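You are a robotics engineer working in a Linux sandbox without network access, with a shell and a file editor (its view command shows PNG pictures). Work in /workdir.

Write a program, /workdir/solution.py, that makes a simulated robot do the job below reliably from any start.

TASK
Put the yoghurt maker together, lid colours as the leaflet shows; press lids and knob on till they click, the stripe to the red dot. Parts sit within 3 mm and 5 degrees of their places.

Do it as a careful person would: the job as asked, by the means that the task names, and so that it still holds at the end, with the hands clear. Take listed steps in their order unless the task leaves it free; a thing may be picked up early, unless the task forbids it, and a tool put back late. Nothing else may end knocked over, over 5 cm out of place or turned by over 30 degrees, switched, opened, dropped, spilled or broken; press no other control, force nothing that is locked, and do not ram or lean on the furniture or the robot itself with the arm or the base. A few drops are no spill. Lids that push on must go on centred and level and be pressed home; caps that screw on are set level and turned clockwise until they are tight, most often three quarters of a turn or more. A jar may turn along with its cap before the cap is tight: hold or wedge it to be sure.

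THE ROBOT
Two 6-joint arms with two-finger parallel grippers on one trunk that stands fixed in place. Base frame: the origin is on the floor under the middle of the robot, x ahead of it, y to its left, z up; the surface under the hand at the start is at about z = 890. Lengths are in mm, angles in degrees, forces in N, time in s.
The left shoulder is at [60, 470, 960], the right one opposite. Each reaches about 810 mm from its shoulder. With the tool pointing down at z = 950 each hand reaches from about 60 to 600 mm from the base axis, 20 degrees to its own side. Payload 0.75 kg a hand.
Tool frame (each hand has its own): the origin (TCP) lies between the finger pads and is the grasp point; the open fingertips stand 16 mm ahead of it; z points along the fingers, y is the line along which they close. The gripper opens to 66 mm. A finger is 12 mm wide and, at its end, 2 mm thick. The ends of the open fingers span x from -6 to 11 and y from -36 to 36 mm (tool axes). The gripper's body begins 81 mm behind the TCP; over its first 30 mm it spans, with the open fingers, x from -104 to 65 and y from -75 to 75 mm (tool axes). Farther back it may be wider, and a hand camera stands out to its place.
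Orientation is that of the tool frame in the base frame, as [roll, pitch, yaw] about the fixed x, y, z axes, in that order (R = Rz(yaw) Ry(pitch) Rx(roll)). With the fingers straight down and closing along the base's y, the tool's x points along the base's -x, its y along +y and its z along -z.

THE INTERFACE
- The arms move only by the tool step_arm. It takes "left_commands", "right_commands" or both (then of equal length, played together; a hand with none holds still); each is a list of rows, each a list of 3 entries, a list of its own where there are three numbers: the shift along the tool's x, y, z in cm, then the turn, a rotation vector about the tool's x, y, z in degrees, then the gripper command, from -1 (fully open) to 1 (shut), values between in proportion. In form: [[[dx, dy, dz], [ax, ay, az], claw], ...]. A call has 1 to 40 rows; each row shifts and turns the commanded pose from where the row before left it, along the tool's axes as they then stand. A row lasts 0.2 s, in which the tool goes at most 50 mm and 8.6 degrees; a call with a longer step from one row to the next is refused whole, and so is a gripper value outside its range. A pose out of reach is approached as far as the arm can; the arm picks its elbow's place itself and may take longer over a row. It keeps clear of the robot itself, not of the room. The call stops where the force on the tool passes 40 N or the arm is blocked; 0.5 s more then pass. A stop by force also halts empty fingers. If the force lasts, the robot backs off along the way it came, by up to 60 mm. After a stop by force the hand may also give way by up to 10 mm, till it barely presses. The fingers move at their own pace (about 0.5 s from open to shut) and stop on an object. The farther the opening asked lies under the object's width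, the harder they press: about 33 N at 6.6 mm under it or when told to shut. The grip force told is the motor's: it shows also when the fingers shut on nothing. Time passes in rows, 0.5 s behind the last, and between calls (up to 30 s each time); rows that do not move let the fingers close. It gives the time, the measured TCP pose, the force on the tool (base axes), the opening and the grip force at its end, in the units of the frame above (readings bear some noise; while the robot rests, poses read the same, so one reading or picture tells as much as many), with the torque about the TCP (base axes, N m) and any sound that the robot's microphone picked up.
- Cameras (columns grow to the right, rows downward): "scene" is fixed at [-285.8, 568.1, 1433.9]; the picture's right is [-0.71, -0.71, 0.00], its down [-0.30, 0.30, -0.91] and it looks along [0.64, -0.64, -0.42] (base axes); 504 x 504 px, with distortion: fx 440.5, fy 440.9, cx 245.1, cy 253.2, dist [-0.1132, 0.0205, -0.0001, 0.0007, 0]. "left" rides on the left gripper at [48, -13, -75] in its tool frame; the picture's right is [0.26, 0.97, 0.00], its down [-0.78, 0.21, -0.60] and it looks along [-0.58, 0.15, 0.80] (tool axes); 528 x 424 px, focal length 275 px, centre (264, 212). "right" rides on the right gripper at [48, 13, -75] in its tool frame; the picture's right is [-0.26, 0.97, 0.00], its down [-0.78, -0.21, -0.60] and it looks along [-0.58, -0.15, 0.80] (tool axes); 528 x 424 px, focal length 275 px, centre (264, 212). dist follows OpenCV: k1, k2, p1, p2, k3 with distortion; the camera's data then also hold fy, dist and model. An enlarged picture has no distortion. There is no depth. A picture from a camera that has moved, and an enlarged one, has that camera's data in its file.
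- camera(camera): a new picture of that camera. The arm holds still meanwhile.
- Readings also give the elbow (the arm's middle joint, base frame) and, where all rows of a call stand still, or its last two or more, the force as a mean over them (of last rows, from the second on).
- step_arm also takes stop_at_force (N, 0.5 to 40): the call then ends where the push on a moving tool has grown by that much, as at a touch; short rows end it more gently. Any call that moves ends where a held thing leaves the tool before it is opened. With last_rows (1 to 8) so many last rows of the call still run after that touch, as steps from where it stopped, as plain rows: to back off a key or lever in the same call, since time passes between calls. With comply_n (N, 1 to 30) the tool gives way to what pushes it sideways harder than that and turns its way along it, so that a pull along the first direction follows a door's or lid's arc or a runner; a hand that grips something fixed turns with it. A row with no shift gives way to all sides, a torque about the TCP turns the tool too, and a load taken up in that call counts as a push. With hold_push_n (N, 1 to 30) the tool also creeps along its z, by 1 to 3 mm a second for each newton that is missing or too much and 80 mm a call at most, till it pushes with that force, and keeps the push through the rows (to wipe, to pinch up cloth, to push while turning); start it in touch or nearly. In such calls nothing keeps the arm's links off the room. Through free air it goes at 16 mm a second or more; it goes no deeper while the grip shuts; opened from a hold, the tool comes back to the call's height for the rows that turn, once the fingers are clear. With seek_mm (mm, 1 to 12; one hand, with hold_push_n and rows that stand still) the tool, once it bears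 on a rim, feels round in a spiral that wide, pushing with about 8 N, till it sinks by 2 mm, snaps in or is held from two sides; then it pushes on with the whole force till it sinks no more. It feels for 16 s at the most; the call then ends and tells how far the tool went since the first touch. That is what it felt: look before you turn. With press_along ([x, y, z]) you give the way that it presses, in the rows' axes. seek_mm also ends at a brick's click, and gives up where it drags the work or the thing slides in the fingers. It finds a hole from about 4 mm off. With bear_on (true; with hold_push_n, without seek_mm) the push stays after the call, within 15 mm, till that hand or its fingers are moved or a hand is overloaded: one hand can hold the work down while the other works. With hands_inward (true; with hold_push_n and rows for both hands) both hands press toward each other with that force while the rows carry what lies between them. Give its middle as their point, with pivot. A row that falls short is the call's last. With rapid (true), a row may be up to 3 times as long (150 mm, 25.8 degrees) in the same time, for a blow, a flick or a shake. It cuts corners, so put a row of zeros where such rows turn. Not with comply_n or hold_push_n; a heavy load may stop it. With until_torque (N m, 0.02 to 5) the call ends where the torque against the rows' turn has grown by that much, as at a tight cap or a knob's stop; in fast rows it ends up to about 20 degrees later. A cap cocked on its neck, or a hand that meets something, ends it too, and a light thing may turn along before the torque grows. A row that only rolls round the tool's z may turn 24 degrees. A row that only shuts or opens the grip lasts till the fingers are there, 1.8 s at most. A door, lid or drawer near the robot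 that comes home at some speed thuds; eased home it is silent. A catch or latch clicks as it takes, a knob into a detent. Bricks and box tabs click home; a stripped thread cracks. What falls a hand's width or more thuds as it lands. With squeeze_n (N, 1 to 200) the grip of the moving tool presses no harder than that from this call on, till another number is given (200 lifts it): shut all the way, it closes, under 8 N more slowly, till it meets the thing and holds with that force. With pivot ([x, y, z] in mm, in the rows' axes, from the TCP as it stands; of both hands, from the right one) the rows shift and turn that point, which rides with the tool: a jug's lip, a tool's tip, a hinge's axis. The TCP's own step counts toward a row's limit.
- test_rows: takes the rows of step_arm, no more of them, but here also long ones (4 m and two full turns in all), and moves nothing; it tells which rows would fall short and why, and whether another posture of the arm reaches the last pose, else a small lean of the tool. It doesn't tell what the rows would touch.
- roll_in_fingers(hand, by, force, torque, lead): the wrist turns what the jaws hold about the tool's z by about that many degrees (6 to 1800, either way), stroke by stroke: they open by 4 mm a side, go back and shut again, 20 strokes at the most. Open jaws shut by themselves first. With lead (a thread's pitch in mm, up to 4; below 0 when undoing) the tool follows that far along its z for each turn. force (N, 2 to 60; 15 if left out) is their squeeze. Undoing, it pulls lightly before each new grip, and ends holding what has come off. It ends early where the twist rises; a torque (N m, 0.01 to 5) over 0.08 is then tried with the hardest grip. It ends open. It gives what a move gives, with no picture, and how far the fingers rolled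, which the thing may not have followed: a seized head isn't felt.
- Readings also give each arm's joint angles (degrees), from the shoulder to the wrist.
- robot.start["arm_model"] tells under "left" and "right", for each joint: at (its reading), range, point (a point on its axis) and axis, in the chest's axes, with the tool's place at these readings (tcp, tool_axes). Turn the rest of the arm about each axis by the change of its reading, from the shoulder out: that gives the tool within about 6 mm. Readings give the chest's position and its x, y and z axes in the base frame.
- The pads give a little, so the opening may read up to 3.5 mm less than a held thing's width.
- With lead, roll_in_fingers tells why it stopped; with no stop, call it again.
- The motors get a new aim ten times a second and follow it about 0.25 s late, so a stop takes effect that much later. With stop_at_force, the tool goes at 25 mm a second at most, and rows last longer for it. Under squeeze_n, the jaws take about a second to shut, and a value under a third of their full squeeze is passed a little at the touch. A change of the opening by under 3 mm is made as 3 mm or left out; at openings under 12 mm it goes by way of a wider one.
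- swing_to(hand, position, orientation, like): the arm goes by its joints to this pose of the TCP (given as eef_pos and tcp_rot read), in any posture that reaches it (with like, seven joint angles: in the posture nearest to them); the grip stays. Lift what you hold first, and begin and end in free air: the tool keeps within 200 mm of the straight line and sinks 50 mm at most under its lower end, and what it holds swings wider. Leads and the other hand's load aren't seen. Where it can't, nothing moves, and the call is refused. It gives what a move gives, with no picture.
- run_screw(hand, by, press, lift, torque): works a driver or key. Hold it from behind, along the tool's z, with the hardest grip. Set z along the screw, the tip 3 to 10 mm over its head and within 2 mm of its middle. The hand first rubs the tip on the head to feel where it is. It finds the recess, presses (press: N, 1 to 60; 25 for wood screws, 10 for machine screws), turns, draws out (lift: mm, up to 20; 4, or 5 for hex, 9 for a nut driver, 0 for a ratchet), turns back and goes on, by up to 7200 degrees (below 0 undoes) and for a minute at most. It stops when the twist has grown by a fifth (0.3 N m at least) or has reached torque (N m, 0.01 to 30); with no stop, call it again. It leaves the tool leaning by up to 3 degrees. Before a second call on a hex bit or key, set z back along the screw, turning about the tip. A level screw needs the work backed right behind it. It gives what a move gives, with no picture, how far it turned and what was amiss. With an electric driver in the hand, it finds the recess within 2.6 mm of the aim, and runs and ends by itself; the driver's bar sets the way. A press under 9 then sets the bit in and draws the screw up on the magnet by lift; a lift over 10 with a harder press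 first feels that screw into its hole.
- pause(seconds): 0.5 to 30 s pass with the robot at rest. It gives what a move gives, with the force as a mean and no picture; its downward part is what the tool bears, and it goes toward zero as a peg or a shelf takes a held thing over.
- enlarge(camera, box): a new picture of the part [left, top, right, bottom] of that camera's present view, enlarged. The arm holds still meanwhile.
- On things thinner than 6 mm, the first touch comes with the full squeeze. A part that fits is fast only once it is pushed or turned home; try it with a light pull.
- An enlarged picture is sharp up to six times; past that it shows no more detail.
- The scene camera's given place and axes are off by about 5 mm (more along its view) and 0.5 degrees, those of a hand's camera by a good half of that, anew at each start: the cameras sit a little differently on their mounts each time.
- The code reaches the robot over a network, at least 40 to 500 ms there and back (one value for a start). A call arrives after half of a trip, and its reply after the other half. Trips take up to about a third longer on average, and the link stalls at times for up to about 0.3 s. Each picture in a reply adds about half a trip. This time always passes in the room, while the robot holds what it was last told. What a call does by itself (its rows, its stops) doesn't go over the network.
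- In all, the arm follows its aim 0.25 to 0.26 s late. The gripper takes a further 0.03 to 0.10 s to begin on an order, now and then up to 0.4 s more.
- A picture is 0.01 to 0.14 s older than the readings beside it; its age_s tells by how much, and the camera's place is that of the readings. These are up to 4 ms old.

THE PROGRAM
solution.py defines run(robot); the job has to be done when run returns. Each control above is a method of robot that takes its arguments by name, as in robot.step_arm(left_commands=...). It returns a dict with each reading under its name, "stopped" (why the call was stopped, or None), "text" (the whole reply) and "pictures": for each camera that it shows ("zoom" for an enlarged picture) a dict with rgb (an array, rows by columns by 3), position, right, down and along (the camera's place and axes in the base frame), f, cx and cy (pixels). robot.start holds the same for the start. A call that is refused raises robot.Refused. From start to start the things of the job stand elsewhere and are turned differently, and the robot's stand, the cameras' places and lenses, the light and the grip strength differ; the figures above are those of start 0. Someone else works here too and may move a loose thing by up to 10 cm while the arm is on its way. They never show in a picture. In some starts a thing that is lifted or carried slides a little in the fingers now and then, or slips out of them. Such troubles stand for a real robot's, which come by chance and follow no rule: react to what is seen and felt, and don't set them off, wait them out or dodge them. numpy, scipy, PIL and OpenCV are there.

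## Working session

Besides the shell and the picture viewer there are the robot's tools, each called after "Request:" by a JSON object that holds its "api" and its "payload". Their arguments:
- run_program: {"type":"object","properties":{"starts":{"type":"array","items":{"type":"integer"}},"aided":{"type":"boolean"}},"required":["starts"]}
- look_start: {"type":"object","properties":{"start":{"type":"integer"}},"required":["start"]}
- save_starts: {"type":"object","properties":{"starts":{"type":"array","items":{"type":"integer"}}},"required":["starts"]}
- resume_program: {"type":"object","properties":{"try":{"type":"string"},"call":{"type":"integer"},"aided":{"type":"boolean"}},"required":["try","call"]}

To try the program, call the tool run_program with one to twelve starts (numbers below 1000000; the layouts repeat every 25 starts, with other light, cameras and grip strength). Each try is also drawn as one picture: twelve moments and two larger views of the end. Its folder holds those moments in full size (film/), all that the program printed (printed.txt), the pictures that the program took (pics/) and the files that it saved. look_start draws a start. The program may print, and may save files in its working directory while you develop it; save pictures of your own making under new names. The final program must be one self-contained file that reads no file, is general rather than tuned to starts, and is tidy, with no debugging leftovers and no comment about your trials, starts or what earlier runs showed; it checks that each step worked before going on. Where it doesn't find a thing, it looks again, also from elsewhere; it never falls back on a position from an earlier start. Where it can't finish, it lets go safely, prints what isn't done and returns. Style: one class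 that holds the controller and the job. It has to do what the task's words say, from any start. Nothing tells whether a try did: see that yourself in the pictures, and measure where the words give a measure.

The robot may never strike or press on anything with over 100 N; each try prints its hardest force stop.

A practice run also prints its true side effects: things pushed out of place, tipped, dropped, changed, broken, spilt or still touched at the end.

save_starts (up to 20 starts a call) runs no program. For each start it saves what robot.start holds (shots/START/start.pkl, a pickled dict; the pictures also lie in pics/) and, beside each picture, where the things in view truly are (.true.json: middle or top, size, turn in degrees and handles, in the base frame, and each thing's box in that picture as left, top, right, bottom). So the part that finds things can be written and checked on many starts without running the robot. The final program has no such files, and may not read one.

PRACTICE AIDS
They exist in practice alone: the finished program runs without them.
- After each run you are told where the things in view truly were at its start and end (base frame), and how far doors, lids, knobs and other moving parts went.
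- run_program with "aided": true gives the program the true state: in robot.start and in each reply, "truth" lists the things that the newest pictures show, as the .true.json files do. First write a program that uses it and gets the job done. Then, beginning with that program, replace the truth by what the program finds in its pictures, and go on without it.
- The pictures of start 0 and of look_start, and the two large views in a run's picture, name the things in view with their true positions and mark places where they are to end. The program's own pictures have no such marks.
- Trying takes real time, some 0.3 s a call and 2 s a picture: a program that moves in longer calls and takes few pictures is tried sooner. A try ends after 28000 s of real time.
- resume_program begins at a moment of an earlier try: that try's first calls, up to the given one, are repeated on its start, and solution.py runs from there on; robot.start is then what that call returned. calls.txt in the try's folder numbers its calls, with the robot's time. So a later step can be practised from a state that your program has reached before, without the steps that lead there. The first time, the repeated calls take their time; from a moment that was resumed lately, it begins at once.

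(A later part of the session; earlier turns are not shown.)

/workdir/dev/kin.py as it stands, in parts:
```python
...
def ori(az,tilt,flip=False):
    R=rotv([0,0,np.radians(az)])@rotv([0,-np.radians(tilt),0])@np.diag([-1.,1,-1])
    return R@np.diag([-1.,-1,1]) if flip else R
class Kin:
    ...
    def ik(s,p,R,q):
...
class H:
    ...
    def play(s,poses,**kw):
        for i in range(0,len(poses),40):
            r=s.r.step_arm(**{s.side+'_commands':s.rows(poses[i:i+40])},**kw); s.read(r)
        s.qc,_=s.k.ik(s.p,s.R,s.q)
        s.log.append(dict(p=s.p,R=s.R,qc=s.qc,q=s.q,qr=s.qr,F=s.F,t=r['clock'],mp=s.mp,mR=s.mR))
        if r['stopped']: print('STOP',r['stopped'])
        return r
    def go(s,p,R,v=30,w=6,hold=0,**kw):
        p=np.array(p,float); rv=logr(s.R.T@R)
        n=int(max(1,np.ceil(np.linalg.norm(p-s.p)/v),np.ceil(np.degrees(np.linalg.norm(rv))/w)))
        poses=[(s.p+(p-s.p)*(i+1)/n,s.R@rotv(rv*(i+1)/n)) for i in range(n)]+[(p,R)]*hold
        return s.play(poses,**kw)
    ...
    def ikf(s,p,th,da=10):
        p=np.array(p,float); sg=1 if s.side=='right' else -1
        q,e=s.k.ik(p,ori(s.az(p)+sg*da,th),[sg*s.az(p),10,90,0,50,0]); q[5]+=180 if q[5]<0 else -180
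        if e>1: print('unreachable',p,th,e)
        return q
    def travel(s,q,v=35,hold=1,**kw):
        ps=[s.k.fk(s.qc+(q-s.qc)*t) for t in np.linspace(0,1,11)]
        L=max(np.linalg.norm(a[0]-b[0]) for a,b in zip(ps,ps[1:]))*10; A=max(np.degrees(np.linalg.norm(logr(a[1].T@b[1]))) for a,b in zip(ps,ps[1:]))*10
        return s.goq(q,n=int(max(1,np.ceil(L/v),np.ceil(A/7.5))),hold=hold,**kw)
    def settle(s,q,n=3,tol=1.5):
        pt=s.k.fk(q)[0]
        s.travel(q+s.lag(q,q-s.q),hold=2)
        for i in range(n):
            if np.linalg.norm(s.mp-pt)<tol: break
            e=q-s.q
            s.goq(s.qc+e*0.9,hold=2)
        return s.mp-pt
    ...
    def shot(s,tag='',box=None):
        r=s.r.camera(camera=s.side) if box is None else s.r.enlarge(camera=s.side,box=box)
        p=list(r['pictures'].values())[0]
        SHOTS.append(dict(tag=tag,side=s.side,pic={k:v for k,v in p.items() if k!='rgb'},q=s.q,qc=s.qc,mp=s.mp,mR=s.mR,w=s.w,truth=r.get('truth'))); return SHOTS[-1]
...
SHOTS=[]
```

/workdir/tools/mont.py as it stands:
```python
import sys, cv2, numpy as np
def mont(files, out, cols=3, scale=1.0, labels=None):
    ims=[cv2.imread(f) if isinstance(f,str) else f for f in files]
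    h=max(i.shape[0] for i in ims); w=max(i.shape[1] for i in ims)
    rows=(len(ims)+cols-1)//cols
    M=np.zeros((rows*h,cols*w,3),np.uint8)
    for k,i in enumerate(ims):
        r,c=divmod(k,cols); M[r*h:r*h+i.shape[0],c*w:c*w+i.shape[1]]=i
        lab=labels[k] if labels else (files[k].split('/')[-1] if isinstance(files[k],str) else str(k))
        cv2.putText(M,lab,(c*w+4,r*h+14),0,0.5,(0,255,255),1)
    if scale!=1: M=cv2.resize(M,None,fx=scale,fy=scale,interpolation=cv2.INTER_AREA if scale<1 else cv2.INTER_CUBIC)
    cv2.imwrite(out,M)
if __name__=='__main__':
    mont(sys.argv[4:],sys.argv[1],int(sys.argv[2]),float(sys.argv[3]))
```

```bash
cd /workdir && ls && cat dev/kin.py && cat dev/e4.py
```

```text
dev
pics
runs
shots
solution.py
start0
tools
view
import numpy as np, time, pickle, cv2
from scipy.spatial.transform import Rotation as Rot
J=[0,1,3,4,5,6]
def eul(e): return Rot.from_euler('xyz',e,degrees=True).as_matrix()
def rotv(v): return cv2.Rodrigues(np.asarray(v,float))[0]
def logr(R): return Rot.from_matrix(R).as_rotvec()
def ori(az,tilt,flip=False):
    R=rotv([0,0,np.radians(az)])@rotv([0,-np.radians(tilt),0])@np.diag([-1.,1,-1])
    return R@np.diag([-1.,-1,1]) if flip else R
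class Kin:
    def __init__(s,start,side):
        m=start['arm_model'][side]
        s.at=np.array(m['at'])[J]; s.lim=np.array(m['range'])[J]
        s.pt=np.array(m['point'])[J]+start['chest position']; a=np.array(m['axis'])[J]; s.ax=a/np.linalg.norm(a,axis=1)[:,None]
        s.p0=np.array(m['tcp'])+start['chest position']; u,_,v=np.linalg.svd(np.array(m['tool_axes']).T); s.R0=u@v
        s.sh=s.pt[1]
    def fk(s,q,jac=False):
        R=np.eye(3); t=np.zeros(3); A=[];P=[]
        for i in range(6):
            A.append(R@s.ax[i]); P.append(R@s.pt[i]+t)
            Ri=rotv(s.ax[i]*np.radians(q[i]-s.at[i])); t=t+R@(s.pt[i]-Ri@s.pt[i]); R=R@Ri
        p=R@s.p0+t; Rt=R@s.R0
        if not jac: return p,Rt
        A=np.array(A);P=np.array(P)
        return p,Rt,np.vstack([np.cross(A,p-P).T,A.T])
    def ik(s,p,R,q):
        q=np.array(q,float)
        W=np.array([1,1,1,200,200,200.])
        for _ in range(60):
            pp,RR,Jm=s.fk(q,True); e=np.r_[p-pp,logr(R@RR.T)]*W
            if np.abs(e).max()<1e-3: break
            Jw=Jm*W[:,None]; d=np.degrees(np.linalg.solve(Jw.T@Jw+4*np.eye(6),Jw.T@e))
            q+=d*min(1,15/np.abs(d).max())
        return q,np.linalg.norm(e)
class H:
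    def __init__(s,robot,side):
        s.r=robot; s.side=side; st=robot.start; s.k=Kin(st,side)
        s.p=np.array(st[side+'_eef_pos'],float); s.R=eul(st[side+'_tcp_rot']); s.g=-1
        s.read(st); s.qc=s.q.copy(); s.log=[]
    def read(s,r):
        s.last=r; s.mp=np.array(r[s.side+'_eef_pos']); s.mR=eul(r[s.side+'_tcp_rot']); s.qr=np.array(r[s.side+'_joint angles'])[J]
        s.q,_=s.k.ik(s.mp,s.mR,s.qr); s.F=np.array(r[s.side+'_ft_force']); s.w=r[s.side+'_grip_width']
    def rows(s,poses):
        rows=[]
        for p,R in poses:
            rows.append([list(s.R.T@(p-s.p)/10),list(np.degrees(logr(s.R.T@R))),s.g]); s.p=np.array(p,float); s.R=R
        return rows
    def play(s,poses,**kw):
        for i in range(0,len(poses),40):
            r=s.r.step_arm(**{s.side+'_commands':s.rows(poses[i:i+40])},**kw); s.read(r)
        s.qc,_=s.k.ik(s.p,s.R,s.q)
        s.log.append(dict(p=s.p,R=s.R,qc=s.qc,q=s.q,qr=s.qr,F=s.F,t=r['clock'],mp=s.mp,mR=s.mR))
        if r['stopped']: print('STOP',r['stopped'])
        return r
    def go(s,p,R,v=30,w=6,hold=0,**kw):
        p=np.array(p,float); rv=logr(s.R.T@R)
        n=int(max(1,np.ceil(np.linalg.norm(p-s.p)/v),np.ceil(np.degrees(np.linalg.norm(rv))/w)))
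        poses=[(s.p+(p-s.p)*(i+1)/n,s.R@rotv(rv*(i+1)/n)) for i in range(n)]+[(p,R)]*hold
        return s.play(poses,**kw)
    def goq(s,q,n=1,hold=0,**kw):
        return s.play([s.k.fk(s.qc+(q-s.qc)*(i+1)/n) for i in range(n)]+[s.k.fk(q)]*hold,**kw)
    def ikf(s,p,th,da=10):
        p=np.array(p,float); sg=1 if s.side=='right' else -1
        q,e=s.k.ik(p,ori(s.az(p)+sg*da,th),[sg*s.az(p),10,90,0,50,0]); q[5]+=180 if q[5]<0 else -180
        if e>1: print('unreachable',p,th,e)
        return q
    def travel(s,q,v=35,hold=1,**kw):
        ps=[s.k.fk(s.qc+(q-s.qc)*t) for t in np.linspace(0,1,11)]
        L=max(np.linalg.norm(a[0]-b[0]) for a,b in zip(ps,ps[1:]))*10; A=max(np.degrees(np.linalg.norm(logr(a[1].T@b[1]))) for a,b in zip(ps,ps[1:]))*10
        return s.goq(q,n=int(max(1,np.ceil(L/v),np.ceil(A/7.5))),hold=hold,**kw)
    def settle(s,q,n=3,tol=1.5):
        pt=s.k.fk(q)[0]
        s.travel(q+s.lag(q,q-s.q),hold=2)
        for i in range(n):
            if np.linalg.norm(s.mp-pt)<tol: break
            e=q-s.q
            s.goq(s.qc+e*0.9,hold=2)
        return s.mp-pt
    def lag(s,q,d):
        p,R,Jm=s.k.fk(q,True); r=np.hypot(*(p-s.k.sh)[:2])
        ext=np.clip((r-400)/250,0,1.3)
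        return np.array([0.1,0.8+0.3*ext,0.5+0.15*ext,0.2,0.2,0.1])*np.clip(d/0.3,-1,1)-np.array([0,0.25+0.65*ext,0.05,0,0.25,0])
    def px(s,P):
        c=np.array([48,13 if s.side=='right' else -13,-75.]); sg=1 if s.side=='right' else -1
        A=np.array([[-0.26*sg,0.97,0],[-0.78,-0.21*sg,-0.6],[-0.58,-0.15*sg,0.8]])
        v=A@(s.mR.T@(np.array(P)-s.mp)-c); return np.array([264,212])+274.6*v[:2]/v[2]
    def zoom(s,P,half,tag=''):
        u=s.px(P); hx,hy=half,half*424/528
        u=np.clip(u,[hx,hy],[528-hx,424-hy])
        return s.shot(tag,[int(u[0]-hx),int(u[1]-hy),int(u[0]+hx),int(u[1]+hy)])
    def shot(s,tag='',box=None):
        r=s.r.camera(camera=s.side) if box is None else s.r.enlarge(camera=s.side,box=box)
        p=list(r['pictures'].values())[0]
        SHOTS.append(dict(tag=tag,side=s.side,pic={k:v for k,v in p.items() if k!='rgb'},q=s.q,qc=s.qc,mp=s.mp,mR=s.mR,w=s.w,truth=r.get('truth'))); return SHOTS[-1]
    def az(s,p):
        d=np.array(p[:2])-s.k.sh[:2]; return np.degrees(np.arctan2(d[1],d[0]))
    def at(s,p,tilt,**kw):
        return s.go(p,ori(s.az(p),tilt),**kw)
    def show(s,tag=''):
        print(tag,'qc',s.qc.round(2),'q-qc',(s.q-s.qc).round(2),'q-qr',(s.q-s.qr).round(2),'err',(s.mp-s.p).round(1),'F',s.F,s.last['clock'])
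np.set_printoptions(linewidth=250,suppress=True)
SHOTS=[]
def run(robot):
    T=robot.start['truth']; T=T['things'] if isinstance(T,dict) else T
    b=T[0]; a=np.radians(b['yaw']+90); C=np.array(b['centre'][:2])+30*np.array([np.cos(a),np.sin(a)])
    for side in ('right','left'):
        h=H(robot,side); sg=1 if side=='right' else -1
        def pol(az,r,z): return [60+r*np.cos(np.radians(az)),h.k.sh[1]+sg*r*np.sin(np.radians(az)),z]
        def v(P,th,tag):
            q=h.ikf(P,th); h.travel(q+h.lag(q,q-h.q),hold=3); h.shot(tag)
        h.shot('start')
        q=h.ikf(pol(20,330,1120),25); h.travel(q)
        if side=='right':
            for az,r,z,th in ((20,330,1090,35),(10,420,1080,40),(10,540,1070,45),(25,500,1080,40),(42,560,1090,40),(55,480,1090,35)): v(pol(az,r,z),th,'survey')
            for az in (50,35,20): v(pol(az,520,1120),75,'leaflet')
        else:
            for az,r,z,th in ((25,330,1090,35),(40,400,1090,35),(22,500,1100,40),(44,580,1110,45)): v(pol(az,r,z),th,'survey')
        d=C-h.k.sh[:2]; r=np.hypot(*d); az=abs(np.degrees(np.arctan2(d[1],d[0])))
        if side=='right':
            for daz,dr,z,th in ((0,-30,1060,38),(0,-20,1000,35),(-4,-10,990,38),(4,-10,990,38),(0,-60,1000,25),(0,20,1000,45),(0,-20,1000,35)): v(pol(az+daz,min(r+dr,690),z),th,'base')
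        else:
            for daz,dr,z,th in ((0,-70,1060,55),(2,-50,1040,55),(4,-60,1020,50)): v(pol(az+daz,min(r+dr,700),z),th,'base')
        if side=='right':
            v(pol(30,480,1080),30,'survey')
            for t in T:
                if t['name']=='yoghurt jar' and (t['centre'][0]>700 or t['centre'][0]<490): v(t['centre'][:2]+[1010],50 if t['centre'][0]>700 else 30,'jar')
        else:
            v(pol(35,520,1110),40,'survey')
            t=[t for t in T if 'cover' in t['name']][0]; v(t['centre'][:2]+[1060],40,'cover')
        h.travel(h.ikf(pol(15,330,1120),25))
    pickle.dump(SHOTS,open('shots.pkl','wb'))
```

```bash
cd /workdir && cat tools/v.py && ls runs runs/010_start2 runs/010_start2/pics | head -120
```

```text
import sys; sys.path.insert(0,'/workdir/tools')
exec(open('/workdir/dev/kin.py').read())
from mont import mont
from scipy.optimize import least_squares
from scipy import ndimage as ni
class Cam:
    def __init__(s,pic):
        s.img=pic['rgb']; s.c=np.array(pic['position'],float); u,_,v=np.linalg.svd(np.array([pic['right'],pic['down'],pic['along']]).T); s.R=u@v
        s.f=pic['f']; s.o=np.array([pic['cx'],pic['cy']])-0.5
    def moved(s,x):
        import copy; c=copy.copy(s); c.c=s.c+x[:3]; c.R=rotv(np.radians(x[3:6]))@s.R; return c
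    def px(s,P):
        v=(np.asarray(P)-s.c)@s.R; return s.o+s.f*v[...,:2]/v[...,2:]
    def ray(s,u):
        u=np.asarray(u,float); d=np.concatenate([(u-s.o)/s.f,np.ones(u.shape[:-1]+(1,))],-1); return d@s.R.T
    def on(s,u,z):
        d=s.ray(u); return s.c+d*((z-s.c[2])/d[...,2:])
    def top(s,c,z,half,res):
        g=np.arange(-half,half,res); X,Y=np.meshgrid(-g,-g,indexing='ij')
        u=s.px(np.stack([X+c[0],Y+c[1],np.full_like(X,z)],-1)).astype(np.float32)
        return cv2.remap(s.img,u[...,0],u[...,1],cv2.INTER_CUBIC)
def circ(c,r,z,n=90):
    a=np.linspace(0,2*np.pi,n,endpoint=False); return np.c_[c[0]+r*np.cos(a),c[1]+r*np.sin(a),np.full(n,z)]
def draw(cam,curves,k=3,img=None):
    im=cv2.resize((cam.img if img is None else img)[...,::-1],None,fx=k,fy=k,interpolation=cv2.INTER_CUBIC)
    for i,P in enumerate(curves):
        for u in (cam.px(P)+0.5)*k-0.5:
            if np.abs(u).max()<1e4: cv2.circle(im,(int(round(u[0])),int(round(u[1]))),1,(0,0,255) if i%2==0 else (0,255,0),-1)
    return im
def grads(img,sig=0.8):
    L=np.log(img.astype(np.float32)+12)
    L=cv2.GaussianBlur(L,(0,0),sig)
    return cv2.Sobel(L,cv2.CV_32F,1,0,ksize=1)/2,cv2.Sobel(L,cv2.CV_32F,0,1,ksize=1)/2
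def samp(A,u):
    sh=u.shape[:-1]; u=u.reshape(-1,2).astype(np.float32); n=len(u); pad=(-n)%256
    u=np.vstack([u,np.zeros((pad,2),np.float32)]).reshape(-1,256,2)
    o=cv2.remap(A,u,None,cv2.INTER_LINEAR); return o.reshape((-1,)+A.shape[2:])[:n].reshape(sh+A.shape[2:])
def ring(c,r,z,n=72):
    a=np.linspace(0,2*np.pi,n,endpoint=False)
    return np.c_[c[0]+r*np.cos(a),c[1]+r*np.sin(a),np.full(n,z)],np.c_[-np.sin(a),np.cos(a),np.zeros(n)]
def normals(cam,P,T):
    u=cam.px(P); t=cam.px(P+0.1*T)-u; t/=np.linalg.norm(t,axis=-1,keepdims=True)+1e-9
    return u,np.stack([t[...,1],-t[...,0]],-1)
def energy(G,u,n,sat=0.03):
    gx,gy=samp(G[0],u),samp(G[1],u)
    a=np.sqrt(((gx*n[...,:1]+gy*n[...,1:])**2).mean(-1)); b=np.sqrt(((gx*n[...,1:]-gy*n[...,:1])**2).mean(-1))
    e=np.maximum(a-1.0*b,0); return e/(e+sat)
def darkmask(img):
    g=cv2.GaussianBlur(img.mean(2).astype(np.float32),(0,0),1)
    m=(g<62).astype(np.uint8); m=cv2.morphologyEx(m,cv2.MORPH_OPEN,np.ones((7,7)))
    m=cv2.dilate(m,np.ones((11,11))); m[:3]=m[-3:]=1; m[:,:3]=m[:,-3:]=1
    return (1-m).astype(np.float32)
def fit(G,ok,model,x0,prior,sigs=(6,4,3,2,1.5,1,1,0.7,0.7)):
    x=np.array(x0,float)
    for sg in sigs:
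      for it in range(3):
        cam,P,T=model(x); u,n=normals(cam,P,T)
        Jm=[]
        for k in range(len(x)):
            d=np.zeros(len(x)); d[k]=0.01; c2,P2,_=model(x+d); Jm.append(((c2.px(P2)-u)*n).sum(1)/0.01)
        Jm=np.array(Jm).T
        d=np.linspace(-2.5,2.5,21)*sg; U=u[:,None]+d[None,:,None]*n[:,None]
        E=energy(G,U,np.broadcast_to(n[:,None],U.shape))*samp(ok,U)
        W=E**3*np.exp(-0.5*(d/sg)**2); w=W.sum(1); m=(W*d).sum(1)/(w+1e-9); w=w/(w+0.5)
        A=Jm.T@(Jm*w[:,None])/sg**2/4+np.diag(1/np.array(prior)**2.); b=Jm.T@(w*m)/sg**2/4*1.5-(x-x0)/np.array(prior)**2.
        x+=np.linalg.solve(A,b)
    cam,P,T=model(x); u,n=normals(cam,P,T); v=samp(ok,u)
    return x,(energy(G,u,n)*v).sum()/v.sum()
def wells(c,yaw,pr=71):
    a=np.radians(yaw+np.array([30,90,150,210,270,330])); return np.vstack([c,c+pr*np.c_[np.cos(a),np.sin(a)]])
def rzmap(items,rs,zs,out,k=5,arc=None):
    """items: (cam,G,ok,centres)"""
    M=np.zeros((len(zs),len(rs)));N=M.copy()+1e-9
    for cam,G,ok,W in items:
        for i,z in enumerate(zs):
            n=max(36,int(rs[0]*1.5))
            P=np.array([np.vstack([ring(w,r,z,n)[0] for w in W]) for r in rs]); T=np.vstack([ring(w,1,z,n)[1] for w in W])
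            u,nn=normals(cam,P,T); v=samp(ok,u); M[i]+=(energy(G,u,nn)*v).sum(1); N[i]+=v.sum(1)
    M/=N
    im=cv2.applyColorMap((255*(M-M.min())/(M.max()-M.min())).astype(np.uint8),cv2.COLORMAP_TURBO)
    kx=max(1,900//len(rs)); ky=max(1,800//len(zs))
    im=cv2.resize(im,None,fx=kx,fy=ky,interpolation=cv2.INTER_NEAREST)
    pk=np.argwhere((M==ni.maximum_filter(M,7))&(M>np.percentile(M,70)))
    for i,j in sorted(pk.tolist(),key=lambda p:-M[p[0],p[1]])[:16]:
        print('peak r %.2f z %.2f  %.3f'%(rs[j],zs[i],M[i,j])); cv2.putText(im,'%.1f,%.1f'%(rs[j],zs[i]),(j*kx,i*ky),0,0.45,(255,255,255),1)
    cv2.imwrite(out,im); return M
import glob,json
def load(run):
    S=pickle.load(open(run+'/shots.pkl','rb'))
    F=[f for f in sorted(glob.glob(run+'/pics/*.png'),key=lambda f:int(f.split('/')[-1].split('_')[0])) if '/000_' not in f]
    assert len(F)==len(S),(len(F),len(S))
    for s,f in zip(S,F): s['pic']['rgb']=cv2.imread(f)[...,::-1].copy(); s['file']=f
    return S
runs:
002_start1
004_start0
005_start0
006_start0
007_start0
008_start0
009_start1
009_start10
009_start5
009_start8
010_start11
010_start12
010_start14
010_start16
010_start17
010_start18
010_start2
010_start7

runs/010_start2:
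calls.txt
film
film.png
pics
printed.txt
shots.pkl
solution.py

runs/010_start2/pics:
000_left.json
000_left.png
000_right.json
000_right.png
000_scene.json
000_scene.png
001_right.json
001_right.png
005_right.json
005_right.png
007_right.json
007_right.png
010_right.json
010_right.png
012_right.json
012_right.png
015_right.json
015_right.png
017_right.json
017_right.png
020_right.json
020_right.png
022_right.json
022_right.png
024_right.json
024_right.png
027_right.json
027_right.png
030_right.json
030_right.png
032_right.json
032_right.png
034_right.json
034_right.png
037_right.json
037_right.png
039_right.json
039_right.png
041_right.json
041_right.png
044_right.json
044_right.png
046_right.json
046_right.png
049_left.json
049_left.png
053_left.json
053_left.png
055_left.json
055_left.png
058_left.json
058_left.png
060_left.json
060_left.png
063_left.json
063_left.png
065_left.json
065_left.png
067_left.json
067_left.png
070_left.json
070_left.png
072_left.json
072_left.png
```

View /workdir/start0/pics/000_scene.png

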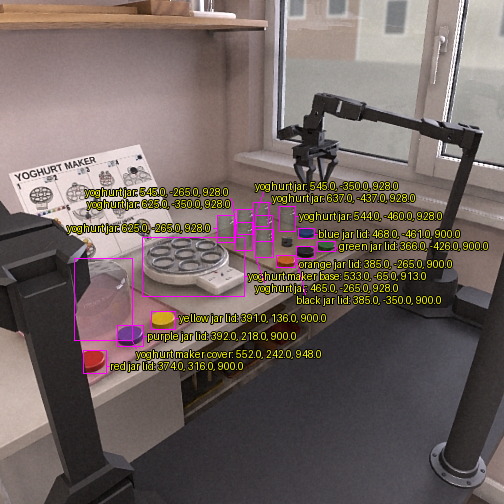

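```bash
cd /workdir && cat tools/mont.py && python3 tools/mont.py view/a.png 4 0.85 $(ls runs/010_start2/pics/*right.png | sed -n 2,21p) && cat runs/010_start2/calls.txt | head -20; cat shots/2/pics/*scene.true.json | head -60; ls shots/2 shots/2/pics
```

```text
import sys, cv2, numpy as np
def mont(files, out, cols=3, scale=1.0, labels=None):
    ims=[cv2.imread(f) if isinstance(f,str) else f for f in files]
    h=max(i.shape[0] for i in ims); w=max(i.shape[1] for i in ims)
    rows=(len(ims)+cols-1)//cols
    M=np.zeros((rows*h,cols*w,3),np.uint8)
    for k,i in enumerate(ims):
        r,c=divmod(k,cols); M[r*h:r*h+i.shape[0],c*w:c*w+i.shape[1]]=i
        lab=labels[k] if labels else (files[k].split('/')[-1] if isinstance(files[k],str) else str(k))
        cv2.putText(M,lab,(c*w+4,r*h+14),0,0.5,(0,255,255),1)
    if scale!=1: M=cv2.resize(M,None,fx=scale,fy=scale,interpolation=cv2.INTER_AREA if scale<1 else cv2.INTER_CUBIC)
    cv2.imwrite(out,M)
if __name__=='__main__':
    mont(sys.argv[4:],sys.argv[1],int(sys.argv[2]),float(sys.argv[3]))
1 0.1 s camera
2 5.5 s step_arm
3 7.2 s step_arm
4 7.4 s camera
5 9.7 s step_arm
6 10.0 s camera
7 12.2 s step_arm
8 12.5 s camera
9 14.9 s step_arm
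10 15.2 s camera
11 17.9 s step_arm
12 18.1 s camera
13 20.6 s step_arm
14 20.8 s camera
15 24.3 s step_arm
16 24.5 s camera
17 26.8 s step_arm
18 27.0 s camera
19 29.3 s step_arm
20 29.5 s camera
{"time_s": 0.0, "things": [{"name": "yoghurt maker base", "centre": [481.0, -11.0, 913.0], "size": [228.0, 288.0, 46.0], "yaw": -86.0, "tilt": 0, "foot_top_z": [890.0, 936.0], "box": [136, 257, 288, 310]}, {"name": "yoghurt jar", "centre": [625.0, -215.0, 928.0], "size": [50.0, 50.0, 68.0], "yaw": -90.0, "tilt": 0, "foot_top_z": [894.0, 962.0], "box": [186, 228, 207, 258]}, {"name": "yoghurt jar", "centre": [625.0, -300.0, 928.0], "size": [50.0, 50.0, 68.0], "yaw": -90.0, "tilt": 0, "foot_top_z": [894.0, 962.0], "box": [203, 222, 223, 252]}, {"name": "yoghurt jar", "centre": [612.0, -398.0, 928.0], "size": [50.0, 50.0, 68.0], "yaw": -78.0, "tilt": 0, "foot_top_z": [894.0, 962.0], "box": [225, 215, 244, 245]}, {"name": "yoghurt jar", "centre": [545.0, -215.0, 928.0], "size": [50.0, 50.0, 68.0], "yaw": -90.0, "tilt": 0, "foot_top_z": [894.0, 962.0], "box": [216, 232, 237, 262]}, {"name": "yoghurt jar", "centre": [545.0, -300.0, 928.0], "size": [50.0, 50.0, 68.0], "yaw": -90.0, "tilt": 0, "foot_top_z": [894.0, 962.0], "box": [232, 225, 253, 256]}, {"name": "yoghurt jar", "centre": [545.0, -385.0, 928.0], "size": [50.0, 50.0, 68.0], "yaw": -90.0, "tilt": 0, "foot_top_z": [894.0, 962.0], "box": [246, 219, 266, 248]}, {"name": "yoghurt jar", "centre": [473.0, -205.0, 928.0], "size": [50.0, 50.0, 68.0], "yaw": 17.0, "tilt": 0, "foot_top_z": [894.0, 962.0], "box": [243, 235, 265, 270]}, {"name": "yoghurt maker cover", "centre": [552.0, 283.0, 948.0], "size": [220.0, 220.0, 109.0], "yaw": -88.0, "tilt": 0, "foot_top_z": [894.0, 1003.0], "box": [-4, 269, 151, 377]}, {"name": "red jar lid",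 "centre": [372.0, 384.0, 900.0], "size": [52.0, 52.0, 13.0], "yaw": -56.0, "tilt": 0, "foot_top_z": [894.0, 907.0], "box": [115, 380, 160, 410]}, {"name": "orange jar lid", "centre": [398.0, -213.0, 900.0], "size": [52.0, 52.0, 13.0], "yaw": 83.0, "tilt": 0, "foot_top_z": [894.0, 907.0], "box": [274, 262, 299, 274]}, {"name": "yellow jar lid", "centre": [386.0, 186.0, 900.0], "size": [52.0, 52.0, 13.0], "yaw": -88.0, "tilt": 0, "foot_top_z": [894.0, 907.0], "box": [187, 325, 222, 345]}, {"name": "green jar lid", "centre": [385.0, -385.0, 900.0], "size": [52.0, 52.0, 13.0], "yaw": -90.0, "tilt": 0, "foot_top_z": [894.0, 907.0], "box": [305, 245, 326, 256]}, {"name": "blue jar lid", "centre": [465.0, -385.0, 900.0], "size": [52.0, 52.0, 13.0], "yaw": -90.0, "tilt": 0, "foot_top_z": [894.0, 907.0], "box": [274, 242, 295, 252]}, {"name": "purple jar lid", "centre": [396.0, 295.0, 900.0], "size": [52.0, 52.0, 13.0], "yaw": 168.0, "tilt": 0, "foot_top_z": [894.0, 907.0], "box": [141, 349, 180, 375]}, {"name": "black jar lid", "centre": [385.0, -300.0, 900.0], "size": [52.0, 52.0, 13.0], "yaw": -90.0, "tilt": 0, "foot_top_z": [894.0, 907.0], "box": [293, 253, 316, 264]}]}shots/2:
pics
start.pkl

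shots/2/pics:
000_left.json
000_left.png
000_left.true.json
000_right.json
000_right.png
000_right.true.json
000_scene.json
000_scene.png
000_scene.true.json
```

View /workdir/view/a.png

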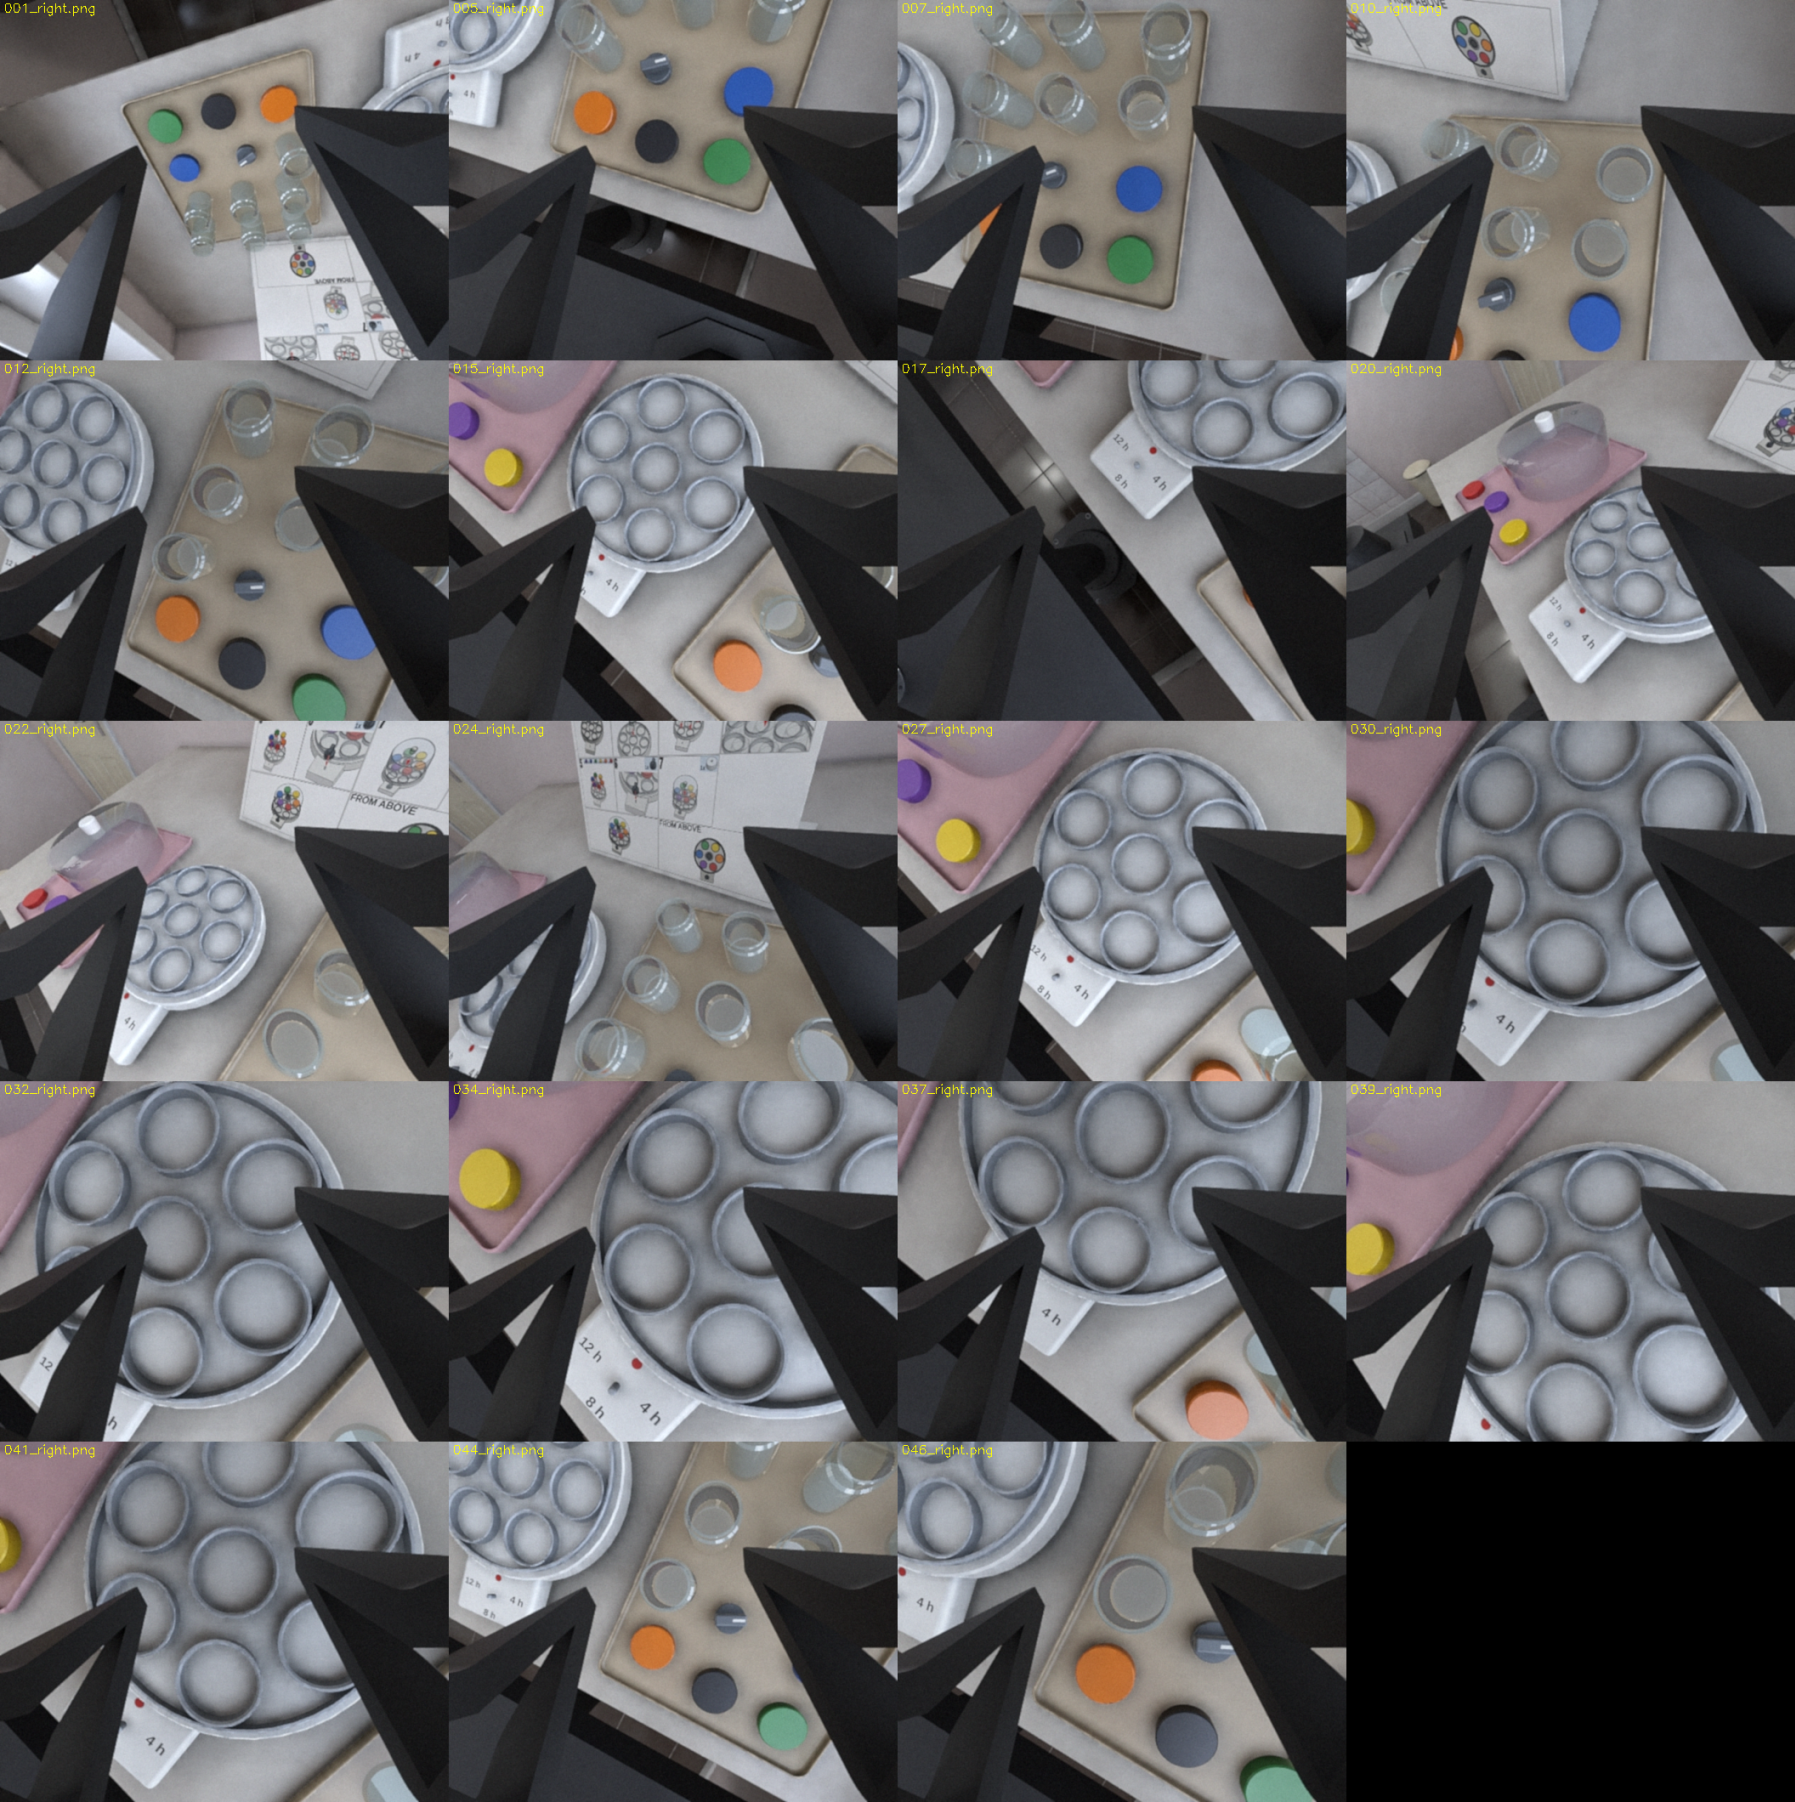

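```bash
cd /workdir && cat > dev/x.py <<'EOF'
def things(T):
    return T['things'] if isinstance(T,dict) else T
def tr(h,tag='',names=None):
    s=h.shot(tag); T=things(s['truth'])
    for t in T:
        if names and any(n in t['name'] for n in names): print('   ',tag,t['name'],t['centre'],t['yaw'],t['tilt'],t['foot_top_z'])
    return T
def Q(h,p,th,az):
    p=np.array(p,float); q,e=h.k.ik(p,ori(az,th,True),h.ikf(p,th))
    if e>1: print('unreach',p)
    return q
def say(h,tag):
    r=h.last; t=r['text']; snd=[l for l in t.split('\n') if 'sound' in l.lower() or 'click' in l.lower() or 'hear' in l.lower()]
    print(tag,'p',h.mp.round(1),'cmd-p',(h.p-h.mp).round(1),'F',h.F,'w',h.w,r[h.side+'_gripper_force'],r['stopped'],snd,'t',r['clock'])
def grip(h,w,n=4,**kw):
    h.g=float(np.clip(1-2*w/66,-1,1)); h.play([(h.p,h.R)]*n,**kw)
def rel(h,d,v=10,hold=2,**kw):
    h.go(h.p+np.array(d,float),h.R,v=v,hold=hold,**kw)
def bc(b):
    a=np.radians(b['yaw']+90); return np.array(b['centre'][:2])+30*np.array([np.cos(a),np.sin(a)])
def fw(az,th): return ori(az,th,True)[:,2]
EOF
cat > dev/e5.py <<'EOF'
def run(robot):
    T=things(robot.start['truth']); C=bc(T[0]); h=H(robot,'right')
    h.travel(h.ikf([380,-350,1120],25))
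    az=h.az(C)+10; th=35
    P=np.r_[C,929.]-14*fw(az,th)
    h.settle(Q(h,P+[0,0,40],th,az)); say(h,'hover'); tr(h,'hover',['base'])
    h.settle(Q(h,P+[0,0,12],th,az)); say(h,'hover'); tr(h,'hover',['base'])
    h.settle(Q(h,P,th,az),n=1); say(h,'down'); tr(h,'down',['base'])
    grip(h,0); say(h,'grip'); tr(h,'grip',['base']); print(h.last['text'])
    D=np.array([470,-45])-C
    for i in range(3):
        rel(h,np.r_[D/3,0],v=8); say(h,'drag'); tr(h,'drag',['base'])
    grip(h,66); say(h,'open'); rel(h,[0,0,70]); say(h,'up'); T=tr(h,'up',['base']); C=bc(T[0])
    # jar
    J0=np.array([465,-265.]); az=h.az(J0)+10
    P=np.r_[J0,944.]-12*fw(az,th)
    h.travel(Q(h,P+[0,0,90],th,az))
    h.settle(Q(h,P+[0,0,35],th,az)); say(h,'jar hover'); tr(h,'hover')
    h.settle(Q(h,P,th,az)); say(h,'jar down'); tr(h,'down',['yoghurt jar'])
    grip(h,0); say(h,'jar grip'); tr(h,'grip',['yoghurt jar'])
    rel(h,[0,0,100],v=15); say(h,'lift'); tr(h,'lift',['yoghurt jar'])
    az=h.az(C)+10; P=np.r_[C,944.+32]-12*fw(az,th)
    h.travel(Q(h,P+[0,0,50],th,az)); tr(h,'over',['yoghurt jar'])
    h.settle(Q(h,P+[0,0,18],th,az)); say(h,'well hover'); tr(h,'hover',['yoghurt jar','base'])
    for i in range(6):
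        rel(h,[0,0,-5],v=3); say(h,'in'); tr(h,'in',['yoghurt jar'])
    grip(h,60); say(h,'open'); tr(h,'open',['yoghurt jar','base'])
    rel(h,[0,0,60]); tr(h,'up',['yoghurt jar','base'])
    pickle.dump(SHOTS,open('shots.pkl','wb'))
EOF
cat dev/kin.py dev/x.py dev/e5.py > solution.py
```

```text
(no output)
```

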